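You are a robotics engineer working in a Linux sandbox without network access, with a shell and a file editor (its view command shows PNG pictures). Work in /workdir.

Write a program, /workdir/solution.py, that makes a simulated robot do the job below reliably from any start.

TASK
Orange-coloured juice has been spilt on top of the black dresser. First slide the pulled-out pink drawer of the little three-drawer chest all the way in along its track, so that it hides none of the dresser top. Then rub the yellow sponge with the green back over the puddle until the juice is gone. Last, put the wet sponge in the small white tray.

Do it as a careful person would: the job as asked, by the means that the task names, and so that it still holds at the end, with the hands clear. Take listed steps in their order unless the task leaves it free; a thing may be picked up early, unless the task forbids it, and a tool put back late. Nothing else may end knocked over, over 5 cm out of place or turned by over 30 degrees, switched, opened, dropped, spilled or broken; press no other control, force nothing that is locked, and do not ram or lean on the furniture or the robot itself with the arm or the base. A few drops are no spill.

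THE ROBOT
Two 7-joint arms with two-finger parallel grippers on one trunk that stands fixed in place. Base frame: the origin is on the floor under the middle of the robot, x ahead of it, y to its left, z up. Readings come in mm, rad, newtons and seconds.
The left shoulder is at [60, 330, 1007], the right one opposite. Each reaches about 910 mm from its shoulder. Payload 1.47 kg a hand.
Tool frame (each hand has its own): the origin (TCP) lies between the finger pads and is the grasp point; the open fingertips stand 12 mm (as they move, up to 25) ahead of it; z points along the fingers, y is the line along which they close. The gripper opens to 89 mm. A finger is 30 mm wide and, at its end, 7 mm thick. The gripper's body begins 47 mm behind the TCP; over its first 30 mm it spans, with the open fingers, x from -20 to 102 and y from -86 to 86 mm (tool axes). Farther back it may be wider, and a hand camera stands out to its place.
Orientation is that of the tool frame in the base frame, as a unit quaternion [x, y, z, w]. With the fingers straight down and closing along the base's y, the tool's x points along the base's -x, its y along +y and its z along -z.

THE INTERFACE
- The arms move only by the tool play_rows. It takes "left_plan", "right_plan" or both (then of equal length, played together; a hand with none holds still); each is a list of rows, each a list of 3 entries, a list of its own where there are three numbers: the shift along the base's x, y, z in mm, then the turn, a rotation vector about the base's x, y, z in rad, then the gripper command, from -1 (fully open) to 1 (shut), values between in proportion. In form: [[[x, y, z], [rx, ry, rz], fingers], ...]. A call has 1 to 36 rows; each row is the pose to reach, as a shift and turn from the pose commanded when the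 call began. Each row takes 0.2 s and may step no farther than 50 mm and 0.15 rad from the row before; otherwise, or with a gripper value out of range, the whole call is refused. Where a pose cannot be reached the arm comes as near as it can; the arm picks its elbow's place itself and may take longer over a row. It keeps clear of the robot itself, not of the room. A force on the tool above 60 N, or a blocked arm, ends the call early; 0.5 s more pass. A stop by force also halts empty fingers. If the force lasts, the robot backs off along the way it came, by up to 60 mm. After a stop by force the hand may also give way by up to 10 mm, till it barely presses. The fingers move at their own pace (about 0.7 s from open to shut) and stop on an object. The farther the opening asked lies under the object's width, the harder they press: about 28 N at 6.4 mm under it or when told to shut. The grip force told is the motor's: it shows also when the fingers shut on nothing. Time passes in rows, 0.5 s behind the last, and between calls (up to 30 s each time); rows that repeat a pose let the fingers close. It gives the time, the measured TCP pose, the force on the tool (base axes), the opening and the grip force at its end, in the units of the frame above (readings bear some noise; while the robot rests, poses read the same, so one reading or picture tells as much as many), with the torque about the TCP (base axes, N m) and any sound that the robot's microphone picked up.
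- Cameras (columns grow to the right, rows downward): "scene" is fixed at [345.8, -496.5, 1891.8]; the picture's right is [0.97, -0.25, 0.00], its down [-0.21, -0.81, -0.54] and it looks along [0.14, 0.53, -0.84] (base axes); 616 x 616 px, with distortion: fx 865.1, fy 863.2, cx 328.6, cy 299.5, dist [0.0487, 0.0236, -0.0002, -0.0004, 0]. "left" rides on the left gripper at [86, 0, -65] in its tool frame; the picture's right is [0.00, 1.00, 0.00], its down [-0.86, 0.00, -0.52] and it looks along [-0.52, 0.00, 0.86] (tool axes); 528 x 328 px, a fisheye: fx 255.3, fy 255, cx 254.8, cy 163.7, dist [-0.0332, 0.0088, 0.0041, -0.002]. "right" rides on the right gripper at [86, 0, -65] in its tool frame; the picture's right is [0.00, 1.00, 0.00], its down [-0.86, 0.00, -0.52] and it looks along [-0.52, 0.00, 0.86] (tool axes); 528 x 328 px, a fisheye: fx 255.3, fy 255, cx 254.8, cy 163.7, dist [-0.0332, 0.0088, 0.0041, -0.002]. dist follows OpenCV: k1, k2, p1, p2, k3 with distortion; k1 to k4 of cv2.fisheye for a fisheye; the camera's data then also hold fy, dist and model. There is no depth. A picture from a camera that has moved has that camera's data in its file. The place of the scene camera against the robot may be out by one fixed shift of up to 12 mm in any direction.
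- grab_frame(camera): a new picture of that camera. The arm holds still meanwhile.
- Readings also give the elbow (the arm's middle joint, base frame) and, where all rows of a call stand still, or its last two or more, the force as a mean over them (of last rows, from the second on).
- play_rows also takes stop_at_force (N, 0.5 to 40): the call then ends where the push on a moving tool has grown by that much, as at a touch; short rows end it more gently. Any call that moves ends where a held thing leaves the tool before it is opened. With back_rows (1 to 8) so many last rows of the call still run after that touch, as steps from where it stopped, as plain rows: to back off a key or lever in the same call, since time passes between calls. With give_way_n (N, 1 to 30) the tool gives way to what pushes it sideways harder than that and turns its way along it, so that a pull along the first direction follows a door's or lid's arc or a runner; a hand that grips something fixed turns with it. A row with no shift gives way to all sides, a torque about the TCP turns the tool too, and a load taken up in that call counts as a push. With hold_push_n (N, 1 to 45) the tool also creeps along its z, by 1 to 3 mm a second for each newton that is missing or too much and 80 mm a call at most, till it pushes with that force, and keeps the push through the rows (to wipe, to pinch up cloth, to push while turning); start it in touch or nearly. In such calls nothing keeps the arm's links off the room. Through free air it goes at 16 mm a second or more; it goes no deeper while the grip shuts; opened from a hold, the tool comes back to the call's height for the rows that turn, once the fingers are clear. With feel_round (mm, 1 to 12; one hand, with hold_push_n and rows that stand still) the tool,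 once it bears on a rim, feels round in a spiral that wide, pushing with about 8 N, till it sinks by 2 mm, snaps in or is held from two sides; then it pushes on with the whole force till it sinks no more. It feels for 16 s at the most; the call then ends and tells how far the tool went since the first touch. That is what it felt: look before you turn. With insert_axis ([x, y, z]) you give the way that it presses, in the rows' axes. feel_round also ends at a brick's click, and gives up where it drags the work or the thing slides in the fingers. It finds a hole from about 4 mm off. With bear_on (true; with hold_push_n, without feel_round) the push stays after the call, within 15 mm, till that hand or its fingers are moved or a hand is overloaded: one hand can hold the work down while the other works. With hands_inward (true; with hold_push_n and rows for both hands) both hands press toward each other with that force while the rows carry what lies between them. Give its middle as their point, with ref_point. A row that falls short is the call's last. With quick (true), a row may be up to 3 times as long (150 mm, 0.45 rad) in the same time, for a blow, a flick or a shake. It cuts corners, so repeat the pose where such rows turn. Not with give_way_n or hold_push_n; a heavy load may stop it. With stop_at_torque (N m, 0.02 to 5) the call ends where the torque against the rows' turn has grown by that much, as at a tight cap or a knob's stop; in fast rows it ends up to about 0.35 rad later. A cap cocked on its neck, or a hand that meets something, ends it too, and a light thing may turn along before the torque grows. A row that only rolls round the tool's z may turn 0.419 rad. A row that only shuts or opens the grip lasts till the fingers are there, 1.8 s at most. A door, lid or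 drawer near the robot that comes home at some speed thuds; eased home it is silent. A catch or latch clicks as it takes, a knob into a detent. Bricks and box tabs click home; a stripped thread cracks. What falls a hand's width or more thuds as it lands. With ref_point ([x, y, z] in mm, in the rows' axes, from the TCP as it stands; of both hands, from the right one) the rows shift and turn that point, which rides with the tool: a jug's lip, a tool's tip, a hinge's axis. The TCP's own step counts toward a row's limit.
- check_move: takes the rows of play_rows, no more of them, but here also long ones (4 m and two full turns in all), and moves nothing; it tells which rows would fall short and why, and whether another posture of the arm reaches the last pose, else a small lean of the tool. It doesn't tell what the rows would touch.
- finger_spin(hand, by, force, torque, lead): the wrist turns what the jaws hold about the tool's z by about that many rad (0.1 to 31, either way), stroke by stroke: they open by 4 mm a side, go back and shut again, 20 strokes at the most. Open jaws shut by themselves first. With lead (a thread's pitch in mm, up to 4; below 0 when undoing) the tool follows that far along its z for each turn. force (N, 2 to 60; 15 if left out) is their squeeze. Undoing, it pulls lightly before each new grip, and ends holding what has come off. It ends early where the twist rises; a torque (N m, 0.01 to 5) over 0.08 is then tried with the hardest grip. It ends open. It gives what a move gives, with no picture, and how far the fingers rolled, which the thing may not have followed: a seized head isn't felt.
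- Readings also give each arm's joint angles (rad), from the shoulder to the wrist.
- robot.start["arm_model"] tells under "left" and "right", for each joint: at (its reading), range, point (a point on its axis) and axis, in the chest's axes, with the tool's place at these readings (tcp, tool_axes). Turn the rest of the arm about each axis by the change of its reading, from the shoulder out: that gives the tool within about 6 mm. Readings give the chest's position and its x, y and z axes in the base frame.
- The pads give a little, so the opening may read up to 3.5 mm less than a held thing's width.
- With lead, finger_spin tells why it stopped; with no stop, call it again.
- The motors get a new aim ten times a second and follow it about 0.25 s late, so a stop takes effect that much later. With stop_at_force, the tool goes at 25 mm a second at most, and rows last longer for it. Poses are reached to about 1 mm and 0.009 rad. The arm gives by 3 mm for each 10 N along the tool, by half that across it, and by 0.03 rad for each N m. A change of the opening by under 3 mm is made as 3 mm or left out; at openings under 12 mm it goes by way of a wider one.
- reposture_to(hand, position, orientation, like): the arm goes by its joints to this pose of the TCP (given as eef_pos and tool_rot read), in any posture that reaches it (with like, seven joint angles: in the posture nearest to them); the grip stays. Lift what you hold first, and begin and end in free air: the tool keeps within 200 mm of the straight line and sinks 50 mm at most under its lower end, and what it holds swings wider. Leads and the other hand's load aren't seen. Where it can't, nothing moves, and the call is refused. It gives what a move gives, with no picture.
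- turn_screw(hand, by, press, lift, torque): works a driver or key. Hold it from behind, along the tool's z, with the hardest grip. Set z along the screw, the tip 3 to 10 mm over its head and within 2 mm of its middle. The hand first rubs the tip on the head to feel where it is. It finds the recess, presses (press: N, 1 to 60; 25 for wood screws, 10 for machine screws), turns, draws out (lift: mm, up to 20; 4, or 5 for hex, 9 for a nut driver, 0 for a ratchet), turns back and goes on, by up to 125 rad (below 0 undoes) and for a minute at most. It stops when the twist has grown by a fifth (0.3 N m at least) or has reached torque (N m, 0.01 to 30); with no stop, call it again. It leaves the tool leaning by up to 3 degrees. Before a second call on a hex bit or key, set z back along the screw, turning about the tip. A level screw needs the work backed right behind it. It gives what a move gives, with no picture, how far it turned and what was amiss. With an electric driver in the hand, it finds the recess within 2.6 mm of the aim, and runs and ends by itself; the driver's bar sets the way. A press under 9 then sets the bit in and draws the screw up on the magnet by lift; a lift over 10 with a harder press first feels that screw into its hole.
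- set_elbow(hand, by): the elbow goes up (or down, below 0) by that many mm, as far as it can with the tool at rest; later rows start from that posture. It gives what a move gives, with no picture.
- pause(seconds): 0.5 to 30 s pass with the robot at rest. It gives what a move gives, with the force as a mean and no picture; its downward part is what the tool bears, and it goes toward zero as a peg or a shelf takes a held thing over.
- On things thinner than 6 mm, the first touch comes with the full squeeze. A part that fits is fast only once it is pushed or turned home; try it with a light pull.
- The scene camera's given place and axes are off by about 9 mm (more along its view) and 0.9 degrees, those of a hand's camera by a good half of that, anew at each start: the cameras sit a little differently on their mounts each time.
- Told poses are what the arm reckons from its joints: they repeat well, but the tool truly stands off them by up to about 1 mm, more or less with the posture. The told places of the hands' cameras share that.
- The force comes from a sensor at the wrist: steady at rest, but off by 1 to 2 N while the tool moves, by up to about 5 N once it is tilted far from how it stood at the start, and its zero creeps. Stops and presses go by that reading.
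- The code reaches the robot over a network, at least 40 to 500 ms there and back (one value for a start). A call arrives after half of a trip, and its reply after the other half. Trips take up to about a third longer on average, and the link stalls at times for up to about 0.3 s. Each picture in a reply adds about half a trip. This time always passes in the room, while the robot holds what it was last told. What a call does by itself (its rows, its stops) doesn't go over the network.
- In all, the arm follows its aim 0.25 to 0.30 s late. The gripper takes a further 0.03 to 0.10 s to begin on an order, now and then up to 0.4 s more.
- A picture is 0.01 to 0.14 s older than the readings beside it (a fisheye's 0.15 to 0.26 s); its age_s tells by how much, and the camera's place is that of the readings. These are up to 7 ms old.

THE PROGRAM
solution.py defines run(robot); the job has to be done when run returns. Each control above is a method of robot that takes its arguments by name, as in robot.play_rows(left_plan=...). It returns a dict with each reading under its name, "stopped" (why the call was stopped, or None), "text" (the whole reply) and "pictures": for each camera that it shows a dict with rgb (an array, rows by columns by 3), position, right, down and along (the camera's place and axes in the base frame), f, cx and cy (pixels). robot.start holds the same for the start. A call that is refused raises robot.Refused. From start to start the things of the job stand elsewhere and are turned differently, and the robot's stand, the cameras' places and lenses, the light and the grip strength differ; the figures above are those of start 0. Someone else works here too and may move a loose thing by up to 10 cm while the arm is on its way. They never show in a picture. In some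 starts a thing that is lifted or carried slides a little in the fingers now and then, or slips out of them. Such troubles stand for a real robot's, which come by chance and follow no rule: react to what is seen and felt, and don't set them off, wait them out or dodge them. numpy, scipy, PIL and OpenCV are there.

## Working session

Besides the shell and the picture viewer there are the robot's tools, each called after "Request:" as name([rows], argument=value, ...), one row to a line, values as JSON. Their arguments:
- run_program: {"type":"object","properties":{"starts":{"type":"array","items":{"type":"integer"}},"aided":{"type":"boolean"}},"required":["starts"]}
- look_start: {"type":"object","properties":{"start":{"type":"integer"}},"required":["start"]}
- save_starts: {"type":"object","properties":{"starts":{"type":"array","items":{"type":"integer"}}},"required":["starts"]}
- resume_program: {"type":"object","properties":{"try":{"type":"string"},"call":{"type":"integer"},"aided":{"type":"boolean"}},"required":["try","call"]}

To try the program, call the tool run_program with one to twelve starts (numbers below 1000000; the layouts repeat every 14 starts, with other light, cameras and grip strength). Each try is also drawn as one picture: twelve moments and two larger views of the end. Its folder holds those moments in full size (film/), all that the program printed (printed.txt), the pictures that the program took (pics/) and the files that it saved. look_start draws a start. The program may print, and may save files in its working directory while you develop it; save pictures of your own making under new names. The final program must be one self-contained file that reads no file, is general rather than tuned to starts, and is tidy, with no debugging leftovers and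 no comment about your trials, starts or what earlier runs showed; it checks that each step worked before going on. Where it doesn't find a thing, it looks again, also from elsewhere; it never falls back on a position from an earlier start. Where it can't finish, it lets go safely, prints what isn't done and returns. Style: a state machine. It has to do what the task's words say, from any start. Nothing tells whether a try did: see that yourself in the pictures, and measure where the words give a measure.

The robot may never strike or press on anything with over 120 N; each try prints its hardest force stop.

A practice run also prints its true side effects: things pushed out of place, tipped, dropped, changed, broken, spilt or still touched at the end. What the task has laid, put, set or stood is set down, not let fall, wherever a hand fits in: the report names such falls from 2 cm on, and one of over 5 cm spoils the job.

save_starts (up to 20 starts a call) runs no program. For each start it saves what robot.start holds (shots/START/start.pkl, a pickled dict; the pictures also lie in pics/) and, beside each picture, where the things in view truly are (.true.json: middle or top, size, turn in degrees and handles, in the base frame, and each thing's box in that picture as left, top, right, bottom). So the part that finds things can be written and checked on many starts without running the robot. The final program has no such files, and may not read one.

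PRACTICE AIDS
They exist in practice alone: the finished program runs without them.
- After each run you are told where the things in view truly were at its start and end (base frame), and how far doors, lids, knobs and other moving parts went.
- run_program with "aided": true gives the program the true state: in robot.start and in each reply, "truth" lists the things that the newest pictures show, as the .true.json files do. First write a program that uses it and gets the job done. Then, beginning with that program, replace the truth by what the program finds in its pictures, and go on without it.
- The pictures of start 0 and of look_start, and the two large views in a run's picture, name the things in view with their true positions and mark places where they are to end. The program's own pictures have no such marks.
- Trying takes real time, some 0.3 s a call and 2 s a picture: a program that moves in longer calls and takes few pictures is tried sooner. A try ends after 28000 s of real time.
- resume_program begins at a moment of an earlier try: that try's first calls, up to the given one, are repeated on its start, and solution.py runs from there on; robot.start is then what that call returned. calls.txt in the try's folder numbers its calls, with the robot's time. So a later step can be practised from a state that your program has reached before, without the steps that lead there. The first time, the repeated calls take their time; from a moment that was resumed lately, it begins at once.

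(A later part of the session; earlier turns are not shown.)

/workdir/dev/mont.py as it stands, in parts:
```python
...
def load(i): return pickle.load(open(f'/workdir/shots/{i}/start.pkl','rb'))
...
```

View /tmp/ends.png

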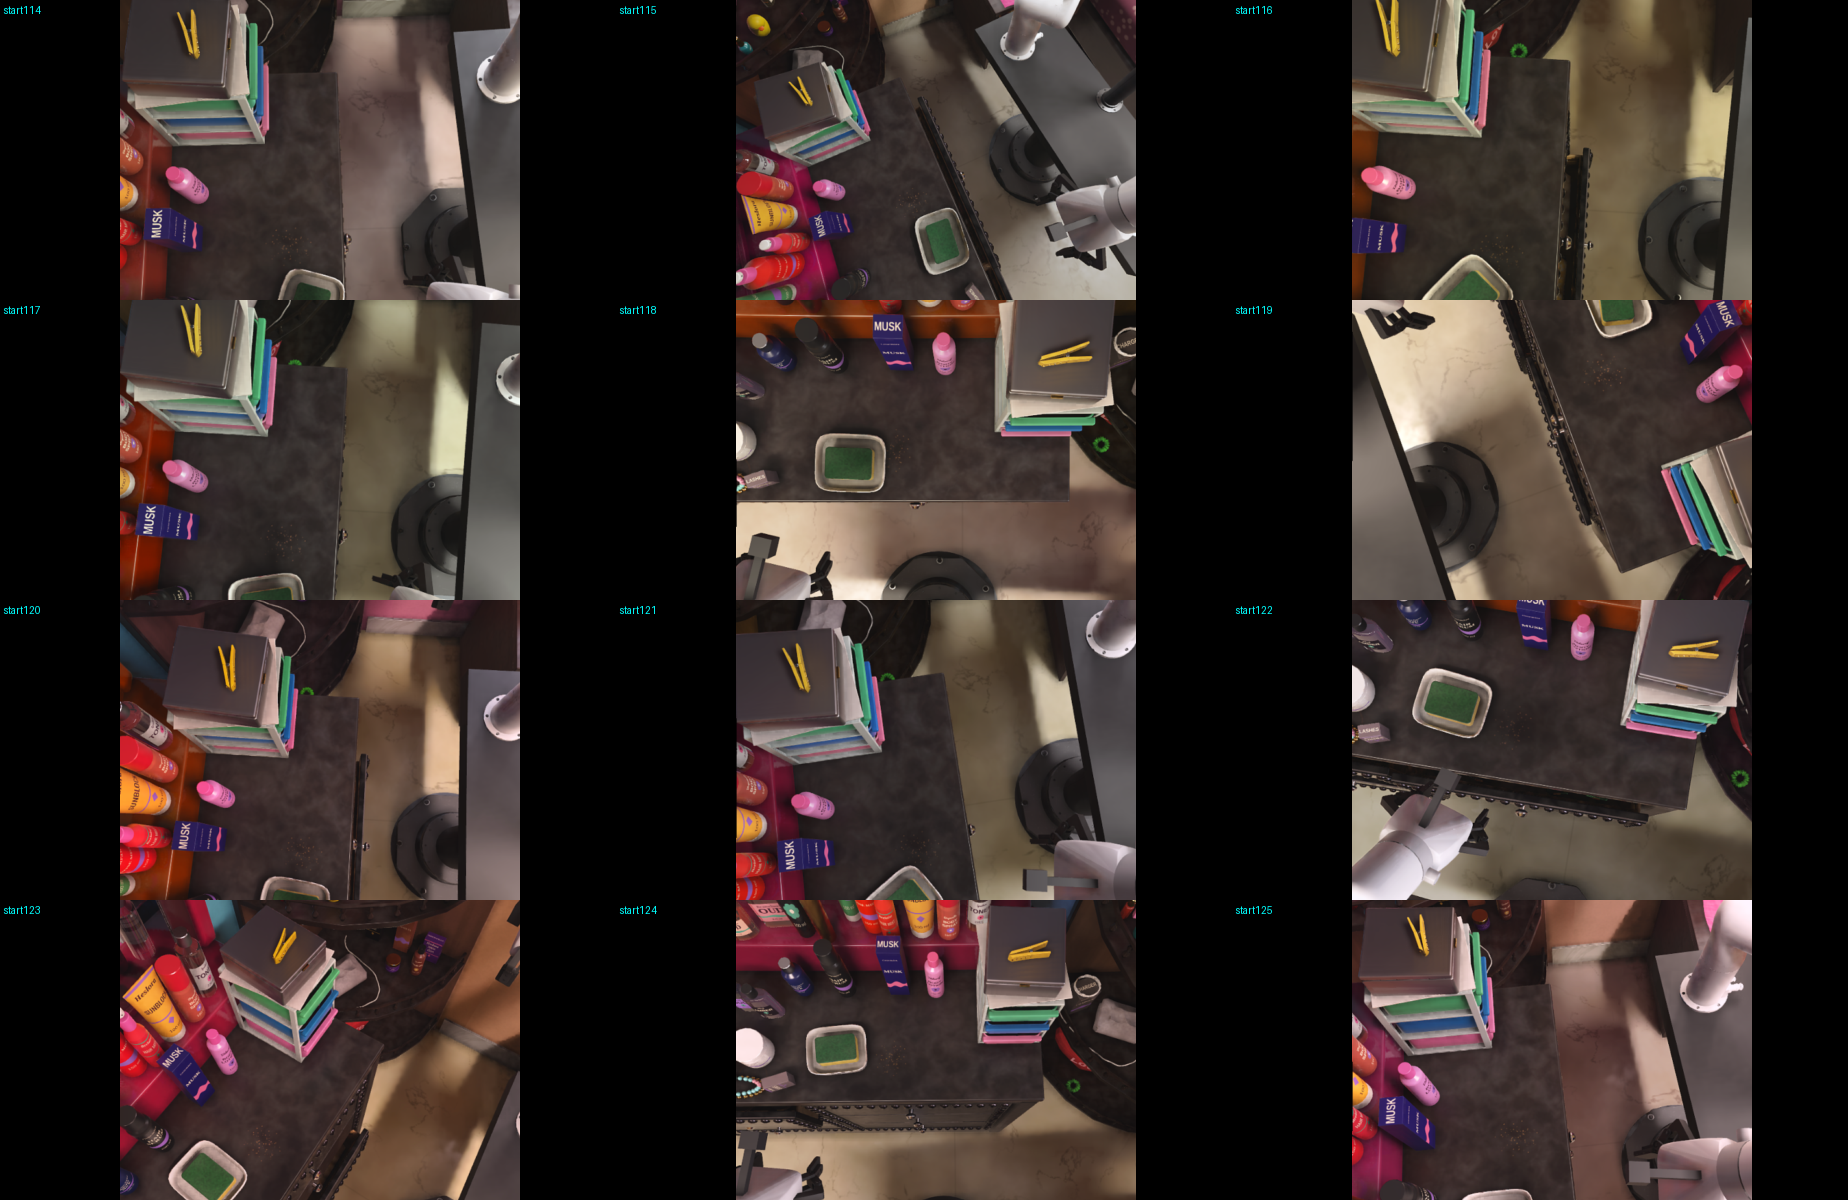

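Request:
run_program(starts=[126,127,128,129,130,131,132,133,134,135,138,139])

```text
start 126: the program ran to its end; ended at 152 s after 69 calls; force stops 0; side effects: none; picture: runs/018_start126/film.png
truly, at the start (base frame, mm): pink mini drawer middle [622.0, -175.0, 897.0], slid to 98.8 (shut 0.0, open 120.0); sponge middle [649.0, 11.0, 886.0]; drip tray middle [535.0, 201.0, 882.0], turned -55.0 degrees; hair clip jaw middle [572.0, -179.0, 890.0], turned to -0.0 degrees (shut 0.0, open 24.0); hair clip middle [584.0, -178.0, 890.0], turned -78.0 degrees; hair clip jaw middle [670.0, -171.0, 1036.0], turned to -0.0 degrees (shut 0.0, open 24.0); hair clip jaw middle [670.0, -169.0, 963.0], turned to -0.0 degrees (shut 0.0, open 24.0); hair clip jaw middle [707.0, -164.0, 1163.0], turned to -0.0 degrees (shut 0.0, open 24.0); green mini drawer middle [720.0, -167.0, 1043.0], slid to 0.0 (shut 0.0, open 120.0); bangle middle [657.0, -172.0, 890.0], turned -86.0 degrees; hair clip middle [719.0, -162.0, 1163.0], turned -73.0 degrees; receipt pad middle [736.0, -165.0, 1096.0], turned -78.0 degrees; hairpin tin middle [736.0, -161.0, 1120.0], turned -89.0 degrees; blue mini drawer middle [720.0, -167.0, 970.0], slid to 0.0 (shut 0.0, open 120.0); hairpin tin lid middle [735.0, -161.0, 1149.0], turned to -0.0 degrees (shut 0.0, open 110.0); mini drawer chest middle [737.0, -165.0, 982.0], turned -85.0 degrees
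truly, at the end (base frame, mm): pink mini drawer middle [725.0, -166.0, 897.0], slid to -0.0 (shut 0.0, open 120.0); sponge middle [534.0, 202.0, 890.0]; drip tray middle [535.0, 201.0, 882.0], turned -55.0 degrees; lashes box middle [501.0, 368.0, 891.0], turned -98.0 degrees; cold cream jar lid middle [575.0, 439.0, 923.0], turned -80.0 degrees; hair serum bottle cap middle [758.0, 243.0, 1041.0], turned -88.0 degrees; cold cream jar middle [575.0, 439.0, 898.0], turned -80.0 degrees; gold choker middle [484.0, 471.0, 875.0], turned -85.0 degrees; bead bracelet middle [483.0, 489.0, 885.0], turned -85.0 degrees; perfume bottle cap middle [683.0, 419.0, 985.0], turned -83.0 degrees; hair serum bottle middle [758.0, 243.0, 957.0], turned -88.0 degrees; night milk bottle cap middle [754.0, 351.0, 979.0], turned -84.0 degrees; perfume bottle middle [683.0, 419.0, 928.0], turned -83.0 degrees; eyeshadow palette lid middle [558.0, 525.0, 915.0], turned to -0.0 degrees (shut 0.0, open 110.0); musk box middle [775.0, 109.0, 967.0], turned -86.0 degrees; eyeshadow palette middle [558.0, 525.0, 907.0], turned -81.0 degrees
truly, parts that move: pink mini drawer slides from 0 (shut) to 120 (open) mm: 98.8 at the start, -0 to 98.8 on the way, -0 at the end; hair clip jaw turns from 0 (shut) to 24 (open) degrees: -0 at the start, -0 to -0 on the way, -0 at the end; hair clip jaw turns from 0 (shut) to 24 (open) degrees: -0 at the start, -0 to -0 on the way, -0 at the end; hair clip jaw turns from 0 (shut) to 24 (open) degrees: -0 at the start, -0 to -0 on the way, -0 at the end; hair clip jaw turns from 0 (shut) to 24 (open) degrees: -0 at the start, -0 to -0 on the way, -0 at the end; green mini drawer slides from 0 (shut) to 120 (open) mm: 0 at the start, 0 to 0 on the way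, 0 at the end; blue mini drawer slides from 0 (shut) to 120 (open) mm: 0 at the start, 0 to 0 on the way, 0 at the end; hairpin tin lid turns from 0 (shut) to 110 (open) degrees: -0 at the start, -0 to -0 on the way, -0 at the end
The job is done.

start 127: the program ran to its end; ended at 167 s after 78 calls; force stops 0; side effects: none; picture: runs/018_start127/film.png
truly, at the start (base frame, mm): pink mini drawer middle [667.0, -144.0, 902.0], slid to 106.0 (shut 0.0, open 120.0); sponge middle [738.0, 102.0, 891.0]; drip tray middle [648.0, 273.0, 887.0], turned -179.0 degrees; lashes box middle [538.0, 397.0, 905.0], turned -65.0 degrees; cold cream jar lid middle [610.0, 470.0, 928.0], turned -78.0 degrees; gold choker middle [518.0, 499.0, 880.0], turned -83.0 degrees; cold cream jar middle [610.0, 470.0, 903.0], turned -78.0 degrees; bead bracelet middle [516.0, 517.0, 890.0], turned -83.0 degrees; hair serum bottle cap middle [798.0, 279.0, 1047.0], turned -86.0 degrees; perfume bottle cap middle [718.0, 453.0, 991.0], turned -81.0 degrees; hair serum bottle middle [798.0, 279.0, 962.0], turned -86.0 degrees; eyeshadow palette lid middle [589.0, 555.0, 921.0], turned to -0.0 degrees (shut 0.0, open 110.0); perfume bottle middle [718.0, 453.0, 934.0], turned -81.0 degrees; hair oil bottle middle [742.0, -762.0, 1038.0], turned -153.0 degrees; eyeshadow palette middle [590.0, 555.0, 912.0], turned -79.0 degrees; eyeshadow palette lid middle [589.0, 557.0, 905.0], turned to -0.0 degrees (shut 0.0, open 110.0)
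truly, at the end (base frame, mm): pink mini drawer middle [784.0, -130.0, 902.0], slid to 0.0 (shut 0.0, open 120.0); sponge middle [646.0, 273.0, 895.0]; drip tray middle [648.0, 273.0, 887.0], turned -179.0 degrees; lashes box middle [538.0, 397.0, 905.0], turned -65.0 degrees; cold cream jar lid middle [610.0, 470.0, 928.0], turned -78.0 degrees; gold choker middle [518.0, 499.0, 880.0], turned -83.0 degrees; cold cream jar middle [610.0, 470.0, 903.0], turned -78.0 degrees; bead bracelet middle [516.0, 517.0, 890.0], turned -83.0 degrees; hair serum bottle cap middle [798.0, 279.0, 1047.0], turned -86.0 degrees; perfume bottle cap middle [718.0, 453.0, 991.0], turned -81.0 degrees
truly, parts that move: pink mini drawer slides from 0 (shut) to 120 (open) mm: 106 at the start, -0 to 106 on the way, 0 at the end; eyeshadow palette lid turns from 0 (shut) to 110 (open) degrees: -0 at the start, -0 to -0 on the way, -0 at the end; eyeshadow palette lid turns from 0 (shut) to 110 (open) degrees: -0 at the start, -0 to -0 on the way, -0 at the end; hair clip jaw turns from 0 (shut) to 24 (open) degrees: -0 at the start, -0 to -0 on the way, -0 at the end; hair clip jaw turns from 0 (shut) to 24 (open) degrees: -0 at the start, -0 to -0 on the way, -0 at the end; hair clip jaw turns from 0 (shut) to 24 (open) degrees: -0 at the start, -0 to -0 on the way, -0 at the end; green mini drawer slides from 0 (shut) to 120 (open) mm: 0 at the start, 0 to 0 on the way, 0 at the end; hairpin tin lid turns from 0 (shut) to 110 (open) degrees: -0 at the start, -0 to -0 on the way, -0 at the end
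The job is done.

start 128: the program ran to its end; ended at 182 s after 80 calls; force stops 0; side effects: none; picture: runs/018_start128/film.png
truly, at the start (base frame, mm): pink mini drawer middle [570.0, -232.0, 900.0], slid to 112.4 (shut 0.0, open 120.0); sponge middle [692.0, 147.0, 889.0]; drip tray middle [547.0, 184.0, 885.0], turned -108.0 degrees; hair clip jaw middle [520.0, -230.0, 893.0], turned to -0.0 degrees (shut 0.0, open 24.0); hair clip jaw middle [670.0, -231.0, 1165.0], turned to -0.0 degrees (shut 0.0, open 24.0); hair clip middle [532.0, -230.0, 893.0], turned -84.0 degrees; hair clip middle [682.0, -230.0, 1165.0], turned -80.0 degrees; hairpin tin lid middle [699.0, -231.0, 1152.0], turned to -0.0 degrees (shut 0.0, open 110.0); hairpin tin middle [699.0, -231.0, 1123.0], turned -96.0 degrees; green mini drawer middle [683.0, -235.0, 1046.0], slid to 0.0 (shut 0.0, open 120.0); receipt pad middle [699.0, -235.0, 1099.0], turned -85.0 degrees; bangle middle [606.0, -233.0, 893.0], turned -92.0 degrees; lashes box middle [526.0, 321.0, 903.0], turned -74.0 degrees; blue mini drawer middle [683.0, -235.0, 973.0], slid to 0.0 (shut 0.0, open 120.0); bangle middle [719.0, -236.0, 1041.0], turned -88.0 degrees; mini drawer chest middle [700.0, -235.0, 985.0], turned -92.0 degrees
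truly, at the end (base frame, mm): pink mini drawer middle [695.0, -235.0, 900.0], slid to -0.0 (shut 0.0, open 120.0); sponge middle [547.0, 183.0, 893.0]; drip tray middle [547.0, 184.0, 885.0], turned -108.0 degrees; lashes box middle [526.0, 321.0, 903.0], turned -74.0 degrees; cold cream jar lid middle [608.0, 384.0, 926.0], turned -87.0 degrees; gold choker middle [521.0, 425.0, 878.0], turned -92.0 degrees; cold cream jar middle [608.0, 384.0, 901.0], turned -87.0 degrees; bead bracelet middle [522.0, 443.0, 888.0], turned -92.0 degrees; hair clip jaw middle [644.0, -233.0, 1039.0], turned to -0.0 degrees (shut 0.0, open 24.0); perfume bottle cap middle [712.0, 352.0, 988.0], turned -89.0 degrees; hair serum bottle cap middle [767.0, 168.0, 1044.0], turned -94.0 degrees; eyeshadow palette lid middle [600.0, 471.0, 918.0], turned to -0.0 degrees (shut 0.0, open 110.0); hair clip jaw middle [681.0, -231.0, 1165.0], turned to -0.0 degrees (shut 0.0, open 24.0); eyeshadow palette middle [601.0, 471.0, 910.0], turned -88.0 degrees; perfume bottle middle [712.0, 352.0, 931.0], turned -89.0 degrees; eyeshadow palette lid middle [600.0, 473.0, 902.0], turned to -0.0 degrees (shut 0.0, open 110.0)
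truly, parts that move: pink mini drawer slides from 0 (shut) to 120 (open) mm: 112.4 at the start, -0 to 112.4 on the way, -0 at the end; hair clip jaw turns from 0 (shut) to 24 (open) degrees: -0 at the start, -0 to -0 on the way, -0 at the end; hair clip jaw turns from 0 (shut) to 24 (open) degrees: -0 at the start, -0 to -0 on the way, -0 at the end; hairpin tin lid turns from 0 (shut) to 110 (open) degrees: -0 at the start, -0 to -0 on the way, -0 at the end; green mini drawer slides from 0 (shut) to 120 (open) mm: 0 at the start, 0 to 0 on the way, 0 at the end; blue mini drawer slides from 0 (shut) to 120 (open) mm: 0 at the start, 0 to 0 on the way, 0 at the end; hair clip jaw turns from 0 (shut) to 24 (open) degrees: -0 at the start, -0 to -0 on the way, -0 at the end; hair clip jaw turns from 0 (shut) to 24 (open) degrees: -0 at the start, -0 to -0 on the way, -0 at the end
The job is done.

start 129: the program ran to its end; ended at 170 s after 73 calls; force stops 0; side effects: none; picture: runs/018_start129/film.png
truly, at the start (base frame, mm): pink mini drawer middle [609.0, -290.0, 893.0], slid to 116.0 (shut 0.0, open 120.0); sponge middle [706.0, -44.0, 882.0]; drip tray middle [607.0, 120.0, 878.0], turned -100.0 degrees; hair clip jaw middle [559.0, -286.0, 886.0], turned to -0.0 degrees (shut 0.0, open 24.0); hair clip middle [571.0, -287.0, 886.0], turned -86.0 degrees; lashes box middle [592.0, 264.0, 896.0], turned -76.0 degrees; hair clip jaw middle [712.0, -293.0, 1158.0], turned to -0.0 degrees (shut 0.0, open 24.0); hair clip middle [724.0, -293.0, 1158.0], turned -82.0 degrees; green mini drawer middle [725.0, -298.0, 1039.0], slid to 0.0 (shut 0.0, open 120.0); hairpin tin lid middle [741.0, -295.0, 1145.0], turned to -0.0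 degrees (shut 0.0, open 110.0); bangle middle [645.0, -293.0, 886.0], turned -95.0 degrees; hairpin tin middle [741.0, -295.0, 1116.0], turned -98.0 degrees; receipt pad middle [741.0, -299.0, 1092.0], turned -87.0 degrees; blue mini drawer middle [725.0, -298.0, 966.0], slid to 0.0 (shut 0.0, open 120.0); cold cream jar lid middle [676.0, 323.0, 919.0], turned -89.0 degrees; gold choker middle [591.0, 368.0, 871.0], turned -94.0 degrees
truly, at the end (base frame, mm): pink mini drawer middle [725.0, -298.0, 893.0], slid to -0.0 (shut 0.0, open 120.0); sponge middle [607.0, 122.0, 886.0]; drip tray middle [607.0, 120.0, 878.0], turned -100.0 degrees; lashes box middle [592.0, 264.0, 896.0], turned -76.0 degrees; gold choker middle [591.0, 368.0, 871.0], turned -94.0 degrees; bead bracelet middle [593.0, 386.0, 881.0], turned -94.0 degrees; cold cream jar lid middle [676.0, 323.0, 919.0], turned -89.0 degrees; hair clip jaw middle [675.0, -294.0, 1032.0], turned to -0.0 degrees (shut 0.0, open 24.0); cold cream jar middle [676.0, 323.0, 894.0], turned -89.0 degrees; hair clip jaw middle [712.0, -293.0, 1158.0], turned to -0.0 degrees (shut 0.0, open 24.0); lip gloss cap middle [622.0, 482.0, 946.0], turned -94.0 degrees; eyeshadow palette lid middle [672.0, 410.0, 911.0], turned to -0.0 degrees (shut 0.0, open 110.0); lip gloss cap middle [594.0, 512.0, 946.0], turned -94.0 degrees; hair clip middle [724.0, -293.0, 1158.0], turned -82.0 degrees; eyeshadow palette middle [673.0, 410.0, 903.0], turned -90.0 degrees; eyeshadow palette lid middle [672.0, 412.0, 895.0], turned to -0.0 degrees (shut 0.0, open 110.0)
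truly, parts that move: pink mini drawer slides from 0 (shut) to 120 (open) mm: 116 at the start, -0 to 116 on the way, -0 at the end; hair clip jaw turns from 0 (shut) to 24 (open) degrees: -0 at the start, -0 to -0 on the way, -0 at the end; hair clip jaw turns from 0 (shut) to 24 (open) degrees: -0 at the start, -0 to -0 on the way, -0 at the end; green mini drawer slides from 0 (shut) to 120 (open) mm: 0 at the start, 0 to 0 on the way, 0 at the end; hairpin tin lid turns from 0 (shut) to 110 (open) degrees: -0 at the start, -0 to -0 on the way, -0 at the end; blue mini drawer slides from 0 (shut) to 120 (open) mm: 0 at the start, 0 to 0 on the way, 0 at the end; hair clip jaw turns from 0 (shut) to 24 (open) degrees: -0 at the start, -0 to -0 on the way, -0 at the end; ring box lid turns from 0 (shut) to 110 (open) degrees: -0 at the start, -0 to -0 on the way, -0 at the end
The job is done.

start 130: the program ran to its end; ended at 169 s after 77 calls; force stops 0; side effects: none; picture: runs/018_start130/film.png
truly, at the start (base frame, mm): pink mini drawer middle [637.0, -190.0, 895.0], slid to 98.9 (shut 0.0, open 120.0); sponge middle [677.0, -26.0, 885.0]; drip tray middle [647.0, 185.0, 881.0], turned 52.0 degrees; hair clip jaw middle [587.0, -193.0, 888.0], turned to -0.0 degrees (shut 0.0, open 24.0); hair clip middle [599.0, -191.0, 889.0], turned -79.0 degrees; hair clip jaw middle [723.0, -180.0, 1161.0], turned to -0.0 degrees (shut 0.0, open 24.0); hair clip middle [734.0, -178.0, 1161.0], turned -75.0 degrees; green mini drawer middle [736.0, -183.0, 1041.0], slid to 0.0 (shut 0.0, open 120.0); bangle middle [673.0, -188.0, 888.0], turned -87.0 degrees; hairpin tin middle [751.0, -178.0, 1119.0], turned -90.0 degrees; hairpin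 tin lid middle [751.0, -178.0, 1148.0], turned to -0.0 degrees (shut 0.0, open 110.0); receipt pad middle [752.0, -182.0, 1095.0], turned -79.0 degrees; lashes box middle [528.0, 356.0, 889.0], turned 131.0 degrees; blue mini drawer middle [736.0, -183.0, 968.0], slid to 0.0 (shut 0.0, open 120.0); mini drawer chest middle [753.0, -182.0, 981.0], turned -86.0 degrees; bangle middle [772.0, -181.0, 1036.0], turned -83.0 degrees
truly, at the end (base frame, mm): pink mini drawer middle [748.0, -182.0, 895.0], slid to 0.0 (shut 0.0, open 120.0); sponge middle [646.0, 185.0, 889.0]; drip tray middle [647.0, 185.0, 881.0], turned 52.0 degrees; lashes box middle [528.0, 356.0, 889.0], turned 131.0 degrees; cold cream jar lid middle [604.0, 426.0, 921.0], turned -81.0 degrees; gold choker middle [514.0, 459.0, 873.0], turned -86.0 degrees; cold cream jar middle [604.0, 426.0, 896.0], turned -81.0 degrees; bead bracelet middle [513.0, 477.0, 883.0], turned -86.0 degrees; hair serum bottle cap middle [782.0, 225.0, 1040.0], turned -89.0 degrees; perfume bottle cap middle [711.0, 403.0, 984.0], turned -84.0 degrees; eyeshadow palette lid middle [588.0, 511.0, 914.0], turned to -0.0 degrees (shut 0.0, open 110.0); eyeshadow palette middle [589.0, 511.0, 905.0], turned -82.0 degrees; hair serum bottle middle [782.0, 225.0, 955.0], turned -89.0 degrees; perfume bottle middle [711.0, 403.0, 927.0], turned -84.0 degrees; eyeshadow palette lid middle [588.0, 513.0, 898.0], turned to -0.0 degrees (shut 0.0, open 110.0); lip gloss cap middle [529.0, 576.0, 949.0], turned -86.0 degrees
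truly, parts that move: pink mini drawer slides from 0 (shut) to 120 (open) mm: 98.9 at the start, -0 to 98.9 on the way, 0 at the end; hair clip jaw turns from 0 (shut) to 24 (open) degrees: -0 at the start, -0 to -0 on the way, -0 at the end; hair clip jaw turns from 0 (shut) to 24 (open) degrees: -0 at the start, -0 to -0 on the way, -0 at the end; green mini drawer slides from 0 (shut) to 120 (open) mm: 0 at the start, 0 to 0 on the way, 0 at the end; hairpin tin lid turns from 0 (shut) to 110 (open) degrees: -0 at the start, -0 to -0 on the way, -0 at the end; blue mini drawer slides from 0 (shut) to 120 (open) mm: 0 at the start, 0 to 0 on the way, 0 at the end; hair clip jaw turns from 0 (shut) to 24 (open) degrees: -0 at the start, -0 to -0 on the way, -0 at the end; hair clip jaw turns from 0 (shut) to 24 (open) degrees: -0 at the start, -0 to -0 on the way, -0 at the end
The job is done.

start 131: the program ran to its end; ended at 185 s after 77 calls; force stops 0; side effects: none; picture: runs/018_start131/film.png
truly, at the start (base frame, mm): pink mini drawer middle [570.0, -179.0, 897.0], slid to 114.3 (shut 0.0, open 120.0); sponge middle [643.0, -15.0, 886.0]; drip tray middle [570.0, 235.0, 882.0], turned 14.0 degrees; hair clip jaw middle [519.0, -182.0, 890.0], turned to -0.0 degrees (shut 0.0, open 24.0); hair clip middle [531.0, -180.0, 890.0], turned -80.0 degrees; hair clip jaw middle [670.0, -171.0, 1162.0], turned to -0.0 degrees (shut 0.0, open 24.0); hair clip middle [682.0, -169.0, 1162.0], turned -76.0 degrees; hairpin tin lid middle [699.0, -169.0, 1149.0], turned to -0.0 degrees (shut 0.0, open 110.0); lashes box middle [485.0, 369.0, 882.0], turned -69.0 degrees; green mini drawer middle [684.0, -174.0, 1043.0], slid to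 0.0 (shut 0.0, open 120.0); hairpin tin middle [699.0, -169.0, 1120.0], turned -91.0 degrees; receipt pad middle [700.0, -173.0, 1096.0], turned -80.0 degrees; bangle middle [605.0, -178.0, 890.0], turned -88.0 degrees; body lotion bottle cap middle [743.0, 8.0, 1018.0], turned -85.0 degrees; hair serum bottle cap middle [737.0, 234.0, 1041.0], turned -90.0 degrees; blue mini drawer middle [684.0, -174.0, 970.0], slid to 0.0 (shut 0.0, open 120.0)
truly, at the end (base frame, mm): pink mini drawer middle [686.0, -173.0, 897.0], slid to -0.0 (shut 0.0, open 120.0); sponge middle [568.0, 235.0, 890.0]; drip tray middle [571.0, 235.0, 882.0], turned 14.0 degrees; lashes box middle [485.0, 369.0, 882.0], turned -69.0 degrees; cold cream jar lid middle [562.0, 437.0, 923.0], turned -82.0 degrees; hair serum bottle cap middle [737.0, 234.0, 1041.0], turned -90.0 degrees; cold cream jar middle [562.0, 437.0, 898.0], turned -82.0 degrees; perfume bottle cap middle [668.0, 413.0, 985.0], turned -85.0 degrees; gold choker middle [472.0, 472.0, 875.0], turned -87.0 degrees; bead bracelet middle [471.0, 490.0, 885.0], turned -87.0 degrees; hair serum bottle middle [737.0, 234.0, 956.0], turned -90.0 degrees; night milk bottle cap middle [736.0, 342.0, 979.0], turned -86.0 degrees; musk box middle [748.0, 100.0, 966.0], turned -88.0 degrees; perfume bottle middle [668.0, 413.0, 928.0], turned -85.0 degrees; hair clip jaw middle [636.0, -175.0, 1036.0], turned to -0.0 degrees (shut 0.0, open 24.0); body lotion bottle cap middle [743.0, 8.0, 1018.0], turned -85.0 degrees
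truly, parts that move: pink mini drawer slides from 0 (shut) to 120 (open) mm: 114.3 at the start, -0 to 114.3 on the way, -0 at the end; hair clip jaw turns from 0 (shut) to 24 (open) degrees: -0 at the start, -0 to -0 on the way, -0 at the end; hair clip jaw turns from 0 (shut) to 24 (open) degrees: -0 at the start, -0 to -0 on the way, -0 at the end; hairpin tin lid turns from 0 (shut) to 110 (open) degrees: -0 at the start, -0 to -0 on the way, -0 at the end; green mini drawer slides from 0 (shut) to 120 (open) mm: 0 at the start, 0 to 0 on the way, 0 at the end; blue mini drawer slides from 0 (shut) to 120 (open) mm: 0 at the start, 0 to 0 on the way, 0 at the end; hair clip jaw turns from 0 (shut) to 24 (open) degrees: -0 at the start, -0 to -0 on the way, -0 at the end; hair clip jaw turns from 0 (shut) to 24 (open) degrees: -0 at the start, -0 to -0 on the way, -0 at the end
The job is done.

start 132: the program ran to its end; ended at 157 s after 66 calls; force stops 0; side effects: none; picture: runs/018_start132/film.png
truly, at the start (base frame, mm): pink mini drawer middle [589.0, -191.0, 896.0], slid to 118.9 (shut 0.0, open 120.0); sponge middle [656.0, 34.0, 886.0]; drip tray middle [545.0, 182.0, 882.0], turned 92.0 degrees; lashes box middle [500.0, 356.0, 899.0], turned -68.0 degrees; hair oil bottle middle [645.0, -812.0, 1032.0], turned -156.0 degrees; hair serum bottle cap middle [754.0, 225.0, 1041.0], turned -89.0 degrees; cold cream jar lid middle [576.0, 426.0, 922.0], turned -81.0 degrees; cold cream jar middle [576.0, 426.0, 897.0], turned -81.0 degrees; body lotion bottle cap middle [764.0, 0.0, 1018.0], turned -84.0 degrees; gold choker middle [486.0, 459.0, 874.0], turned -86.0 degrees; ubtan jar lid middle [728.0, -776.0, 997.0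], turned -146.0 degrees; musk box middle [768.0, 91.0, 966.0], turned -87.0 degrees; hair serum bottle middle [754.0, 225.0, 956.0], turned -89.0 degrees; perfume bottle cap middle [683.0, 403.0, 985.0], turned -84.0 degrees; ubtan jar middle [728.0, -776.0, 977.0], turned -146.0 degrees; bead bracelet middle [485.0, 477.0, 884.0], turned -86.0 degrees
truly, at the end (base frame, mm): pink mini drawer middle [711.0, -183.0, 896.0], slid to -0.0 (shut 0.0, open 120.0); sponge middle [542.0, 182.0, 890.0]; drip tray middle [545.0, 182.0, 882.0], turned 92.0 degrees; lashes box middle [500.0, 356.0, 899.0], turned -68.0 degrees; cold cream jar lid middle [576.0, 426.0, 922.0], turned -81.0 degrees; cold cream jar middle [576.0, 426.0, 897.0], turned -81.0 degrees; gold choker middle [486.0, 459.0, 874.0], turned -86.0 degrees; hair serum bottle cap middle [754.0, 225.0, 1041.0], turned -89.0 degrees; bead bracelet middle [485.0, 477.0, 884.0], turned -86.0 degrees; perfume bottle cap middle [683.0, 403.0, 985.0], turned -84.0 degrees; hair serum bottle middle [754.0, 225.0, 956.0], turned -89.0 degrees; perfume bottle middle [683.0, 403.0, 928.0], turned -84.0 degrees; night milk bottle cap middle [752.0, 333.0, 979.0], turned -85.0 degrees; eyeshadow palette lid middle [560.0, 511.0, 915.0], turned to -0.0 degrees (shut 0.0, open 110.0); eyeshadow palette middle [561.0, 512.0, 906.0], turned -82.0 degrees; hair clip jaw middle [660.0, -186.0, 1035.0], turned to -0.0 degrees (shut 0.0, open 24.0)
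truly, parts that move: pink mini drawer slides from 0 (shut) to 120 (open) mm: 118.9 at the start, -0 to 118.9 on the way, -0 at the end; eyeshadow palette lid turns from 0 (shut) to 110 (open) degrees: -0 at the start, -0 to -0 on the way, -0 at the end; hair clip jaw turns from 0 (shut) to 24 (open) degrees: -0 at the start, -0 to -0 on the way, -0 at the end; hair clip jaw turns from 0 (shut) to 24 (open) degrees: -0 at the start, -0 to -0 on the way, -0 at the end; hair clip jaw turns from 0 (shut) to 24 (open) degrees: -0 at the start, -0 to -0 on the way, -0 at the end; green mini drawer slides from 0 (shut) to 120 (open) mm: 0 at the start, 0 to 0 on the way, 0 at the end; hairpin tin lid turns from 0 (shut) to 110 (open) degrees: -0 at the start, -0 to -0 on the way, -0 at the end; blue mini drawer slides from 0 (shut) to 120 (open) mm: 0 at the start, 0 to 0 on the way, 0 at the end
The job is done.

start 133: the program ran to its end; ended at 175 s after 82 calls; force stops 0; side effects: none; picture: runs/018_start133/film.png
truly, at the start (base frame, mm): pink mini drawer middle [636.0, -260.0, 897.0], slid to 100.6 (shut 0.0, open 120.0); sponge middle [580.0, -30.0, 887.0]; drip tray middle [728.0, 156.0, 883.0], turned -93.0 degrees; lashes box middle [599.0, 296.0, 900.0], turned -76.0 degrees; greeting cards box middle [575.0, -970.0, 1035.0], turned 168.0 degrees
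truly, at the end (base frame, mm): pink mini drawer middle [742.0, -266.0, 897.0], slid to -0.0 (shut 0.0, open 120.0); sponge middle [727.0, 157.0, 891.0]; drip tray middle [728.0, 156.0, 883.0], turned -93.0 degrees; lashes box middle [599.0, 296.0, 900.0], turned -76.0 degrees; gold choker middle [597.0, 400.0, 875.0], turned -94.0 degrees; bead bracelet middle [599.0, 418.0, 885.0], turned -94.0 degrees; cold cream jar lid middle [683.0, 355.0, 923.0], turned -89.0 degrees; cold cream jar middle [683.0, 355.0, 898.0], turned -89.0 degrees; hair clip middle [704.0, -263.0, 1037.0], turned -89.0 degrees; lip gloss cap middle [628.0, 513.0, 951.0], turned -94.0 degrees; eyeshadow palette lid middle [678.0, 442.0, 916.0], turned to -0.0 degrees (shut 0.0, open 110.0); hair clip jaw middle [729.0, -262.0, 1163.0], turned to -0.0 degrees (shut 0.0, open 24.0); eyeshadow palette middle [678.0, 442.0, 907.0], turned -90.0 degrees; perfume bottle cap middle [786.0, 319.0, 986.0], turned -91.0 degrees; lip gloss cap middle [599.0, 544.0, 951.0], turned -94.0 degrees; eyeshadow palette lid middle [678.0, 444.0, 900.0], turned to -0.0 degrees (shut 0.0, open 110.0)
truly, parts that move: pink mini drawer slides from 0 (shut) to 120 (open) mm: 100.6 at the start, -0 to 100.6 on the way, -0 at the end; eyeshadow palette lid turns from 0 (shut) to 110 (open) degrees: -0 at the start, -0 to -0 on the way, -0 at the end; eyeshadow palette lid turns from 0 (shut) to 110 (open) degrees: -0 at the start, -0 to -0 on the way, -0 at the end; eyeshadow palette lid turns from 0 (shut) to 110 (open) degrees: -0 at the start, -0 to -0 on the way, -0 at the end; hair clip jaw turns from 0 (shut) to 24 (open) degrees: -0 at the start, -0 to -0 on the way, -0 at the end; hair clip jaw turns from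 0 (shut) to 24 (open) degrees: -0 at the start, -0 to -0 on the way, -0 at the end; hair clip jaw turns from 0 (shut) to 24 (open) degrees: -0 at the start, -0 to -0 on the way, -0 at the end; green mini drawer slides from 0 (shut) to 120 (open) mm: 0 at the start, 0 to 0 on the way, 0 at the end
The job is done.

start 134: the program ran to its end; ended at 149 s after 64 calls; force stops 0; side effects: none; picture: runs/018_start134/film.png
truly, at the start (base frame, mm): pink mini drawer middle [567.0, -229.0, 894.0], slid to 110.0 (shut 0.0, open 120.0); sponge middle [573.0, -18.0, 883.0]; drip tray middle [570.0, 175.0, 879.0], turned -7.0 degrees; hair clip jaw middle [517.0, -229.0, 887.0], turned to -0.0 degrees (shut 0.0, open 24.0); hair clip middle [529.0, -228.0, 887.0], turned -82.0 degrees; hair clip jaw middle [664.0, -224.0, 1160.0], turned to -0.0 degrees (shut 0.0, open 24.0); bangle middle [603.0, -229.0, 887.0], turned -90.0 degrees; green mini drawer middle [677.0, -228.0, 1040.0], slid to 0.0 (shut 0.0, open 120.0); hair clip middle [676.0, -223.0, 1160.0], turned -78.0 degrees; receipt pad middle [693.0, -228.0, 1093.0], turned -83.0 degrees; hairpin tin middle [693.0, -224.0, 1117.0], turned -94.0 degrees; blue mini drawer middle [677.0, -228.0, 967.0], slid to 0.0 (shut 0.0, open 120.0); hairpin tin lid middle [693.0, -224.0, 1146.0], turned to -0.0 degrees (shut 0.0, open 110.0); mini drawer chest middle [695.0, -228.0, 980.0], turned -90.0 degrees; bangle middle [713.0, -228.0, 1035.0], turned -86.0 degrees; bangle middle [713.0, -228.0, 962.0], turned -86.0 degrees
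truly, at the end (base frame, mm): pink mini drawer middle [679.0, -228.0, 894.0], slid to -0.0 (shut 0.0, open 120.0); sponge middle [568.0, 176.0, 887.0]; drip tray middle [570.0, 175.0, 879.0], turned -7.0 degrees; lashes box middle [501.0, 323.0, 897.0], turned -72.0 degrees; cold cream jar lid middle [580.0, 388.0, 920.0], turned -85.0 degrees; gold choker middle [492.0, 426.0, 872.0], turned -90.0 degrees; cold cream jar middle [580.0, 388.0, 895.0], turned -85.0 degrees; bead bracelet middle [492.0, 444.0, 882.0], turned -90.0 degrees; perfume bottle cap middle [685.0, 359.0, 983.0], turned -87.0 degrees; hair serum bottle cap middle [747.0, 177.0, 1039.0], turned -92.0 degrees; hair clip jaw middle [629.0, -228.0, 1033.0], turned to -0.0 degrees (shut 0.0, open 24.0); eyeshadow palette lid middle [569.0, 474.0, 913.0], turned to -0.0 degrees (shut 0.0, open 110.0); hair clip jaw middle [665.0, -224.0, 1160.0], turned to -0.0 degrees (shut 0.0, open 24.0); perfume bottle middle [685.0, 359.0, 926.0], turned -87.0 degrees; eyeshadow palette middle [570.0, 474.0, 904.0], turned -86.0 degrees; night milk bottle cap middle [751.0, 285.0, 977.0], turned -88.0 degrees
truly, parts that move: pink mini drawer slides from 0 (shut) to 120 (open) mm: 110 at the start, -0 to 110 on the way, -0 at the end; hair clip jaw turns from 0 (shut) to 24 (open) degrees: -0 at the start, -0 to -0 on the way, -0 at the end; hair clip jaw turns from 0 (shut) to 24 (open) degrees: -0 at the start, -0 to -0 on the way, -0 at the end; green mini drawer slides from 0 (shut) to 120 (open) mm: 0 at the start, 0 to 0 on the way, 0 at the end; blue mini drawer slides from 0 (shut) to 120 (open) mm: 0 at the start, 0 to 0 on the way, 0 at the end; hairpin tin lid turns from 0 (shut) to 110 (open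) degrees: -0 at the start, -0 to -0 on the way, -0 at the end; hair clip jaw turns from 0 (shut) to 24 (open) degrees: -0 at the start, -0 to -0 on the way, -0 at the end; hair clip jaw turns from 0 (shut) to 24 (open) degrees: -0 at the start, -0 to -0 on the way, -0 at the end
The job is done.

start 135: the program ran to its end; ended at 141 s after 64 calls; force stops 0; side effects: none; picture: runs/018_start135/film.png
truly, at the start (base frame, mm): pink mini drawer middle [605.0, -151.0, 897.0], slid to 98.8 (shut 0.0, open 120.0); sponge middle [632.0, 78.0, 886.0]; drip tray middle [625.0, 246.0, 882.0], turned 34.0 degrees; hair clip jaw middle [555.0, -152.0, 890.0], turned to -0.0 degrees (shut 0.0, open 24.0); hair clip middle [567.0, -151.0, 890.0], turned -81.0 degrees; hair clip jaw middle [691.0, -144.0, 1162.0], turned to -0.0 degrees (shut 0.0, open 24.0); hair clip middle [702.0, -143.0, 1162.0], turned -77.0 degrees; green mini drawer middle [704.0, -148.0, 1043.0], slid to 0.0 (shut 0.0, open 120.0); bangle middle [641.0, -150.0, 890.0], turned -89.0 degrees; receipt pad middle [720.0, -148.0, 1096.0], turned -82.0 degrees; hairpin tin middle [719.0, -144.0, 1120.0], turned -93.0 degrees; hairpin tin lid middle [719.0, -144.0, 1149.0], turned to -0.0 degrees (shut 0.0, open 110.0); blue mini drawer middle [704.0, -148.0, 970.0], slid to 0.0 (shut 0.0, open 120.0); lashes box middle [517.0, 399.0, 900.0], turned -71.0 degrees; mini drawer chest middle [721.0, -148.0, 982.0], turned -89.0 degrees; bangle middle [740.0, -147.0, 965.0], turned -85.0 degrees
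truly, at the end (base frame, mm): pink mini drawer middle [709.0, -148.0, 897.0], slid to -0.0 (shut 0.0, open 120.0); sponge middle [621.0, 247.0, 890.0]; drip tray middle [625.0, 246.0, 882.0], turned 34.0 degrees; lashes box middle [517.0, 399.0, 900.0], turned -71.0 degrees; hair serum bottle cap middle [766.0, 259.0, 1041.0], turned -91.0 degrees; cold cream jar lid middle [596.0, 466.0, 923.0], turned -84.0 degrees; cold cream jar middle [596.0, 466.0, 898.0], turned -84.0 degrees; gold choker middle [507.0, 503.0, 875.0], turned -89.0 degrees; perfume bottle cap middle [701.0, 439.0, 985.0], turned -86.0 degrees; bead bracelet middle [506.0, 521.0, 885.0], turned -89.0 degrees; hair serum bottle middle [766.0, 259.0, 956.0], turned -91.0 degrees; musk box middle [775.0, 124.0, 966.0], turned -90.0 degrees; body lotion bottle cap middle [767.0, 33.0, 1018.0], turned -86.0 degrees; night milk bottle cap middle [768.0, 367.0, 979.0], turned -87.0 degrees; hair clip jaw middle [659.0, -149.0, 1036.0], turned to -0.0 degrees (shut 0.0, open 24.0); perfume bottle middle [701.0, 439.0, 928.0], turned -86.0 degrees
truly, parts that move: pink mini drawer slides from 0 (shut) to 120 (open) mm: 98.8 at the start, -0 to 98.8 on the way, -0 at the end; hair clip jaw turns from 0 (shut) to 24 (open) degrees: -0 at the start, -0 to -0 on the way, -0 at the end; hair clip jaw turns from 0 (shut) to 24 (open) degrees: -0 at the start, -0 to -0 on the way, -0 at the end; green mini drawer slides from 0 (shut) to 120 (open) mm: 0 at the start, 0 to 0 on the way, 0 at the end; hairpin tin lid turns from 0 (shut) to 110 (open) degrees: -0 at the start, -0 to -0 on the way, -0 at the end; blue mini drawer slides from 0 (shut) to 120 (open) mm: 0 at the start, 0 to 0 on the way, 0 at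 the end; hair clip jaw turns from 0 (shut) to 24 (open) degrees: -0 at the start, -0 to -0 on the way, -0 at the end; hair clip jaw turns from 0 (shut) to 24 (open) degrees: -0 at the start, -0 to -0 on the way, -0 at the end
The job is done.

start 138: the program ran to its end; ended at 146 s after 66 calls; force stops 0; side effects: none; picture: runs/018_start138/film.png
truly, at the start (base frame, mm): pink mini drawer middle [617.0, -236.0, 890.0], slid to 110.0 (shut 0.0, open 120.0); sponge middle [661.0, 10.0, 880.0]; drip tray middle [666.0, 181.0, 876.0], turned 91.0 degrees; hair clip jaw middle [567.0, -231.0, 883.0], turned to -0.0 degrees (shut 0.0, open 24.0); hair clip middle [579.0, -232.0, 883.0], turned -87.0 degrees; hair clip jaw middle [713.0, -239.0, 1156.0], turned to -0.0 degrees (shut 0.0, open 24.0); hair clip middle [726.0, -239.0, 1156.0], turned -83.0 degrees; green mini drawer middle [726.0, -244.0, 1036.0], slid to 0.0 (shut 0.0, open 120.0); bangle middle [652.0, -238.0, 883.0], turned -95.0 degrees; receipt pad middle [742.0, -245.0, 1090.0], turned -87.0 degrees; hairpin tin middle [742.0, -241.0, 1114.0], turned -98.0 degrees; hairpin tin lid middle [742.0, -241.0, 1143.0], turned to -0.0 degrees (shut 0.0, open 110.0); blue mini drawer middle [726.0, -244.0, 963.0], slid to 0.0 (shut 0.0, open 120.0); mini drawer chest middle [744.0, -245.0, 976.0], turned -94.0 degrees; bangle middle [762.0, -247.0, 1031.0], turned -91.0 degrees; bangle middle [762.0, -247.0, 958.0], turned -91.0 degrees
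truly, at the end (base frame, mm): pink mini drawer middle [731.0, -245.0, 890.0], slid to -0.0 (shut 0.0, open 120.0); sponge middle [664.0, 180.0, 884.0]; drip tray middle [666.0, 181.0, 876.0], turned 91.0 degrees; lashes box middle [598.0, 319.0, 884.0], turned -118.0 degrees; gold choker middle [598.0, 423.0, 868.0], turned -94.0 degrees; cold cream jar lid middle [683.0, 377.0, 916.0], turned -89.0 degrees; bead bracelet middle [599.0, 441.0, 878.0], turned -94.0 degrees; hair clip jaw middle [681.0, -241.0, 1029.0], turned to -0.0 degrees (shut 0.0, open 24.0); cold cream jar middle [683.0, 377.0, 891.0], turned -89.0 degrees; hair clip jaw middle [718.0, -240.0, 1156.0], turned to -0.0 degrees (shut 0.0, open 24.0); hair clip middle [730.0, -240.0, 1156.0], turned -83.0 degrees; perfume bottle cap middle [785.0, 340.0, 979.0], turned -92.0 degrees; eyeshadow palette lid middle [679.0, 465.0, 909.0], turned to -0.0 degrees (shut 0.0, open 110.0)
truly, parts that move: pink mini drawer slides from 0 (shut) to 120 (open) mm: 110 at the start, -0 to 110 on the way, -0 at the end; hair clip jaw turns from 0 (shut) to 24 (open) degrees: -0 at the start, -0 to -0 on the way, -0 at the end; hair clip jaw turns from 0 (shut) to 24 (open) degrees: -0 at the start, -0 to -0 on the way, -0 at the end; green mini drawer slides from 0 (shut) to 120 (open) mm: 0 at the start, 0 to 0 on the way, 0 at the end; hairpin tin lid turns from 0 (shut) to 110 (open) degrees: -0 at the start, -0 to -0 on the way, -0 at the end; blue mini drawer slides from 0 (shut) to 120 (open) mm: 0 at the start, 0 to 0 on the way, 0 at the end; hair clip jaw turns from 0 (shut) to 24 (open) degrees: -0 at the start, -0 to -0 on the way, -0 at the end; hair clip jaw turns from 0 (shut) to 24 (open) degrees: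 -0 at the start, -0 to -0 on the way, -0 at the end
The job is done.

start 139: the program ran to its end; ended at 153 s after 68 calls; force stops 0; side effects: none; picture: runs/018_start139/film.png
truly, at the start (base frame, mm): pink mini drawer middle [585.0, -258.0, 890.0], slid to 105.5 (shut 0.0, open 120.0); sponge middle [664.0, -23.0, 879.0]; drip tray middle [640.0, 199.0, 875.0], turned -2.0 degrees; hair clip jaw middle [535.0, -256.0, 883.0], turned to -0.0 degrees (shut 0.0, open 24.0); hair clip middle [547.0, -256.0, 883.0], turned -84.0 degrees; hair clip jaw middle [677.0, -256.0, 1156.0], turned to -0.0 degrees (shut 0.0, open 24.0); bangle middle [621.0, -259.0, 883.0], turned -92.0 degrees; green mini drawer middle [690.0, -261.0, 1036.0], slid to 0.0 (shut 0.0, open 120.0); lashes box middle [533.0, 296.0, 884.0], turned -112.0 degrees; hair clip middle [689.0, -255.0, 1156.0], turned -80.0 degrees; receipt pad middle [706.0, -261.0, 1089.0], turned -85.0 degrees; hairpin tin middle [706.0, -257.0, 1113.0], turned -96.0 degrees; hairpin tin lid middle [706.0, -257.0, 1142.0], turned to -0.0 degrees (shut 0.0, open 110.0); blue mini drawer middle [690.0, -261.0, 963.0], slid to 0.0 (shut 0.0, open 120.0); mini drawer chest middle [708.0, -261.0, 975.0], turned -92.0 degrees; bangle middle [726.0, -261.0, 958.0], turned -88.0 degrees
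truly, at the end (base frame, mm): pink mini drawer middle [694.0, -260.0, 890.0], slid to -0.0 (shut 0.0, open 120.0); sponge middle [636.0, 201.0, 883.0]; drip tray middle [641.0, 199.0, 875.0], turned -2.0 degrees; lashes box middle [533.0, 296.0, 884.0], turned -112.0 degrees; cold cream jar lid middle [615.0, 358.0, 916.0], turned -87.0 degrees; gold choker middle [528.0, 400.0, 868.0], turned -92.0 degrees; bead bracelet middle [528.0, 418.0, 878.0], turned -92.0 degrees; cold cream jar middle [615.0, 358.0, 891.0], turned -87.0 degrees; hair clip jaw middle [644.0, -259.0, 1029.0], turned to -0.0 degrees (shut 0.0, open 24.0); perfume bottle cap middle [719.0, 326.0, 978.0], turned -89.0 degrees; hair clip jaw middle [681.0, -256.0, 1156.0], turned to -0.0 degrees (shut 0.0, open 24.0); eyeshadow palette lid middle [607.0, 445.0, 908.0], turned to -0.0 degrees (shut 0.0, open 110.0); hair serum bottle cap middle [774.0, 142.0, 1034.0], turned -94.0 degrees; eyeshadow palette middle [607.0, 445.0, 900.0], turned -88.0 degrees; lip gloss cap middle [554.0, 514.0, 943.0], turned -92.0 degrees; hair clip middle [693.0, -255.0, 1156.0], turned -80.0 degrees
truly, parts that move: pink mini drawer slides from 0 (shut) to 120 (open) mm: 105.5 at the start, -0 to 105.5 on the way, -0 at the end; hair clip jaw turns from 0 (shut) to 24 (open) degrees: -0 at the start, -0 to -0 on the way, -0 at the end; hair clip jaw turns from 0 (shut) to 24 (open) degrees: -0 at the start, -0 to -0 on the way, -0 at the end; green mini drawer slides from 0 (shut) to 120 (open) mm: 0 at the start, 0 to 0 on the way, 0 at the end; hairpin tin lid turns from 0 (shut) to 110 (open) degrees: -0 at the start, -0 to -0 on the way, -0 at the end; blue mini drawer slides from 0 (shut) to 120 (open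) mm: 0 at the start, 0 to 0 on the way, 0 at the end; hair clip jaw turns from 0 (shut) to 24 (open) degrees: -0 at the start, -0 to -0 on the way, -0 at the end; hair clip jaw turns from 0 (shut) to 24 (open) degrees: -0 at the start, -0 to -0 on the way, -0 at the end
The job is done.
```

```bash
cd /workdir && python3 - <<'E'
import glob,json,numpy as np
from PIL import Image, ImageDraw
ds=sorted(glob.glob('runs/018_*'))
m=Image.new('RGB',(3*(2*200+300),4*300))
for i,d in enumerate(ds):
    js=sorted(glob.glob(d+'/pics/*_left.json')); P=np.array([json.load(open(j))['position'] for j in js])
    same=(np.linalg.norm(P[:,None]-P,axis=-1)<4); k=np.flatnonzero(same[(same.sum(1)-1e-4*P[:,1]).argmax()])
    x,y=(i%3)*700,(i//3)*300
    for n,kk in enumerate((k[0],k[-1])):
        im=Image.open(js[kk].replace('.json','.png')).convert('RGB').crop((320,0,520,300)); m.paste(im,(x+200*n,y))
    f=Image.open(sorted(glob.glob(d+'/film/*.png'))[-1]).convert('RGB'); w,h=f.size
    m.paste(f.crop(((w-h)//2,0,(w+h)//2,h)).resize((300,300),Image.LANCZOS),(x+400,y))
    ImageDraw.Draw(m).text((x+4,y+4),d[-3:]+f' checks {len(k)}',fill=(0,255,255))
m.save('/tmp/ends.png')
E
ls runs/018_start133/pics | grep png | tr '\n' ' '; cmp solution.py runs/018_start133/solution.py && echo same
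```

```text
000_left.png 000_right.png 000_scene.png 004_left.png 009_right.png 011_right.png 019_right.png 021_scene.png 023_right.png 025_right.png 028_right.png 036_right.png 044_right.png 048_left.png 050_left.png 059_left.png 072_left.png 086_left.png 088_left.png 091_left.png 094_left.png 100_left.png same
```

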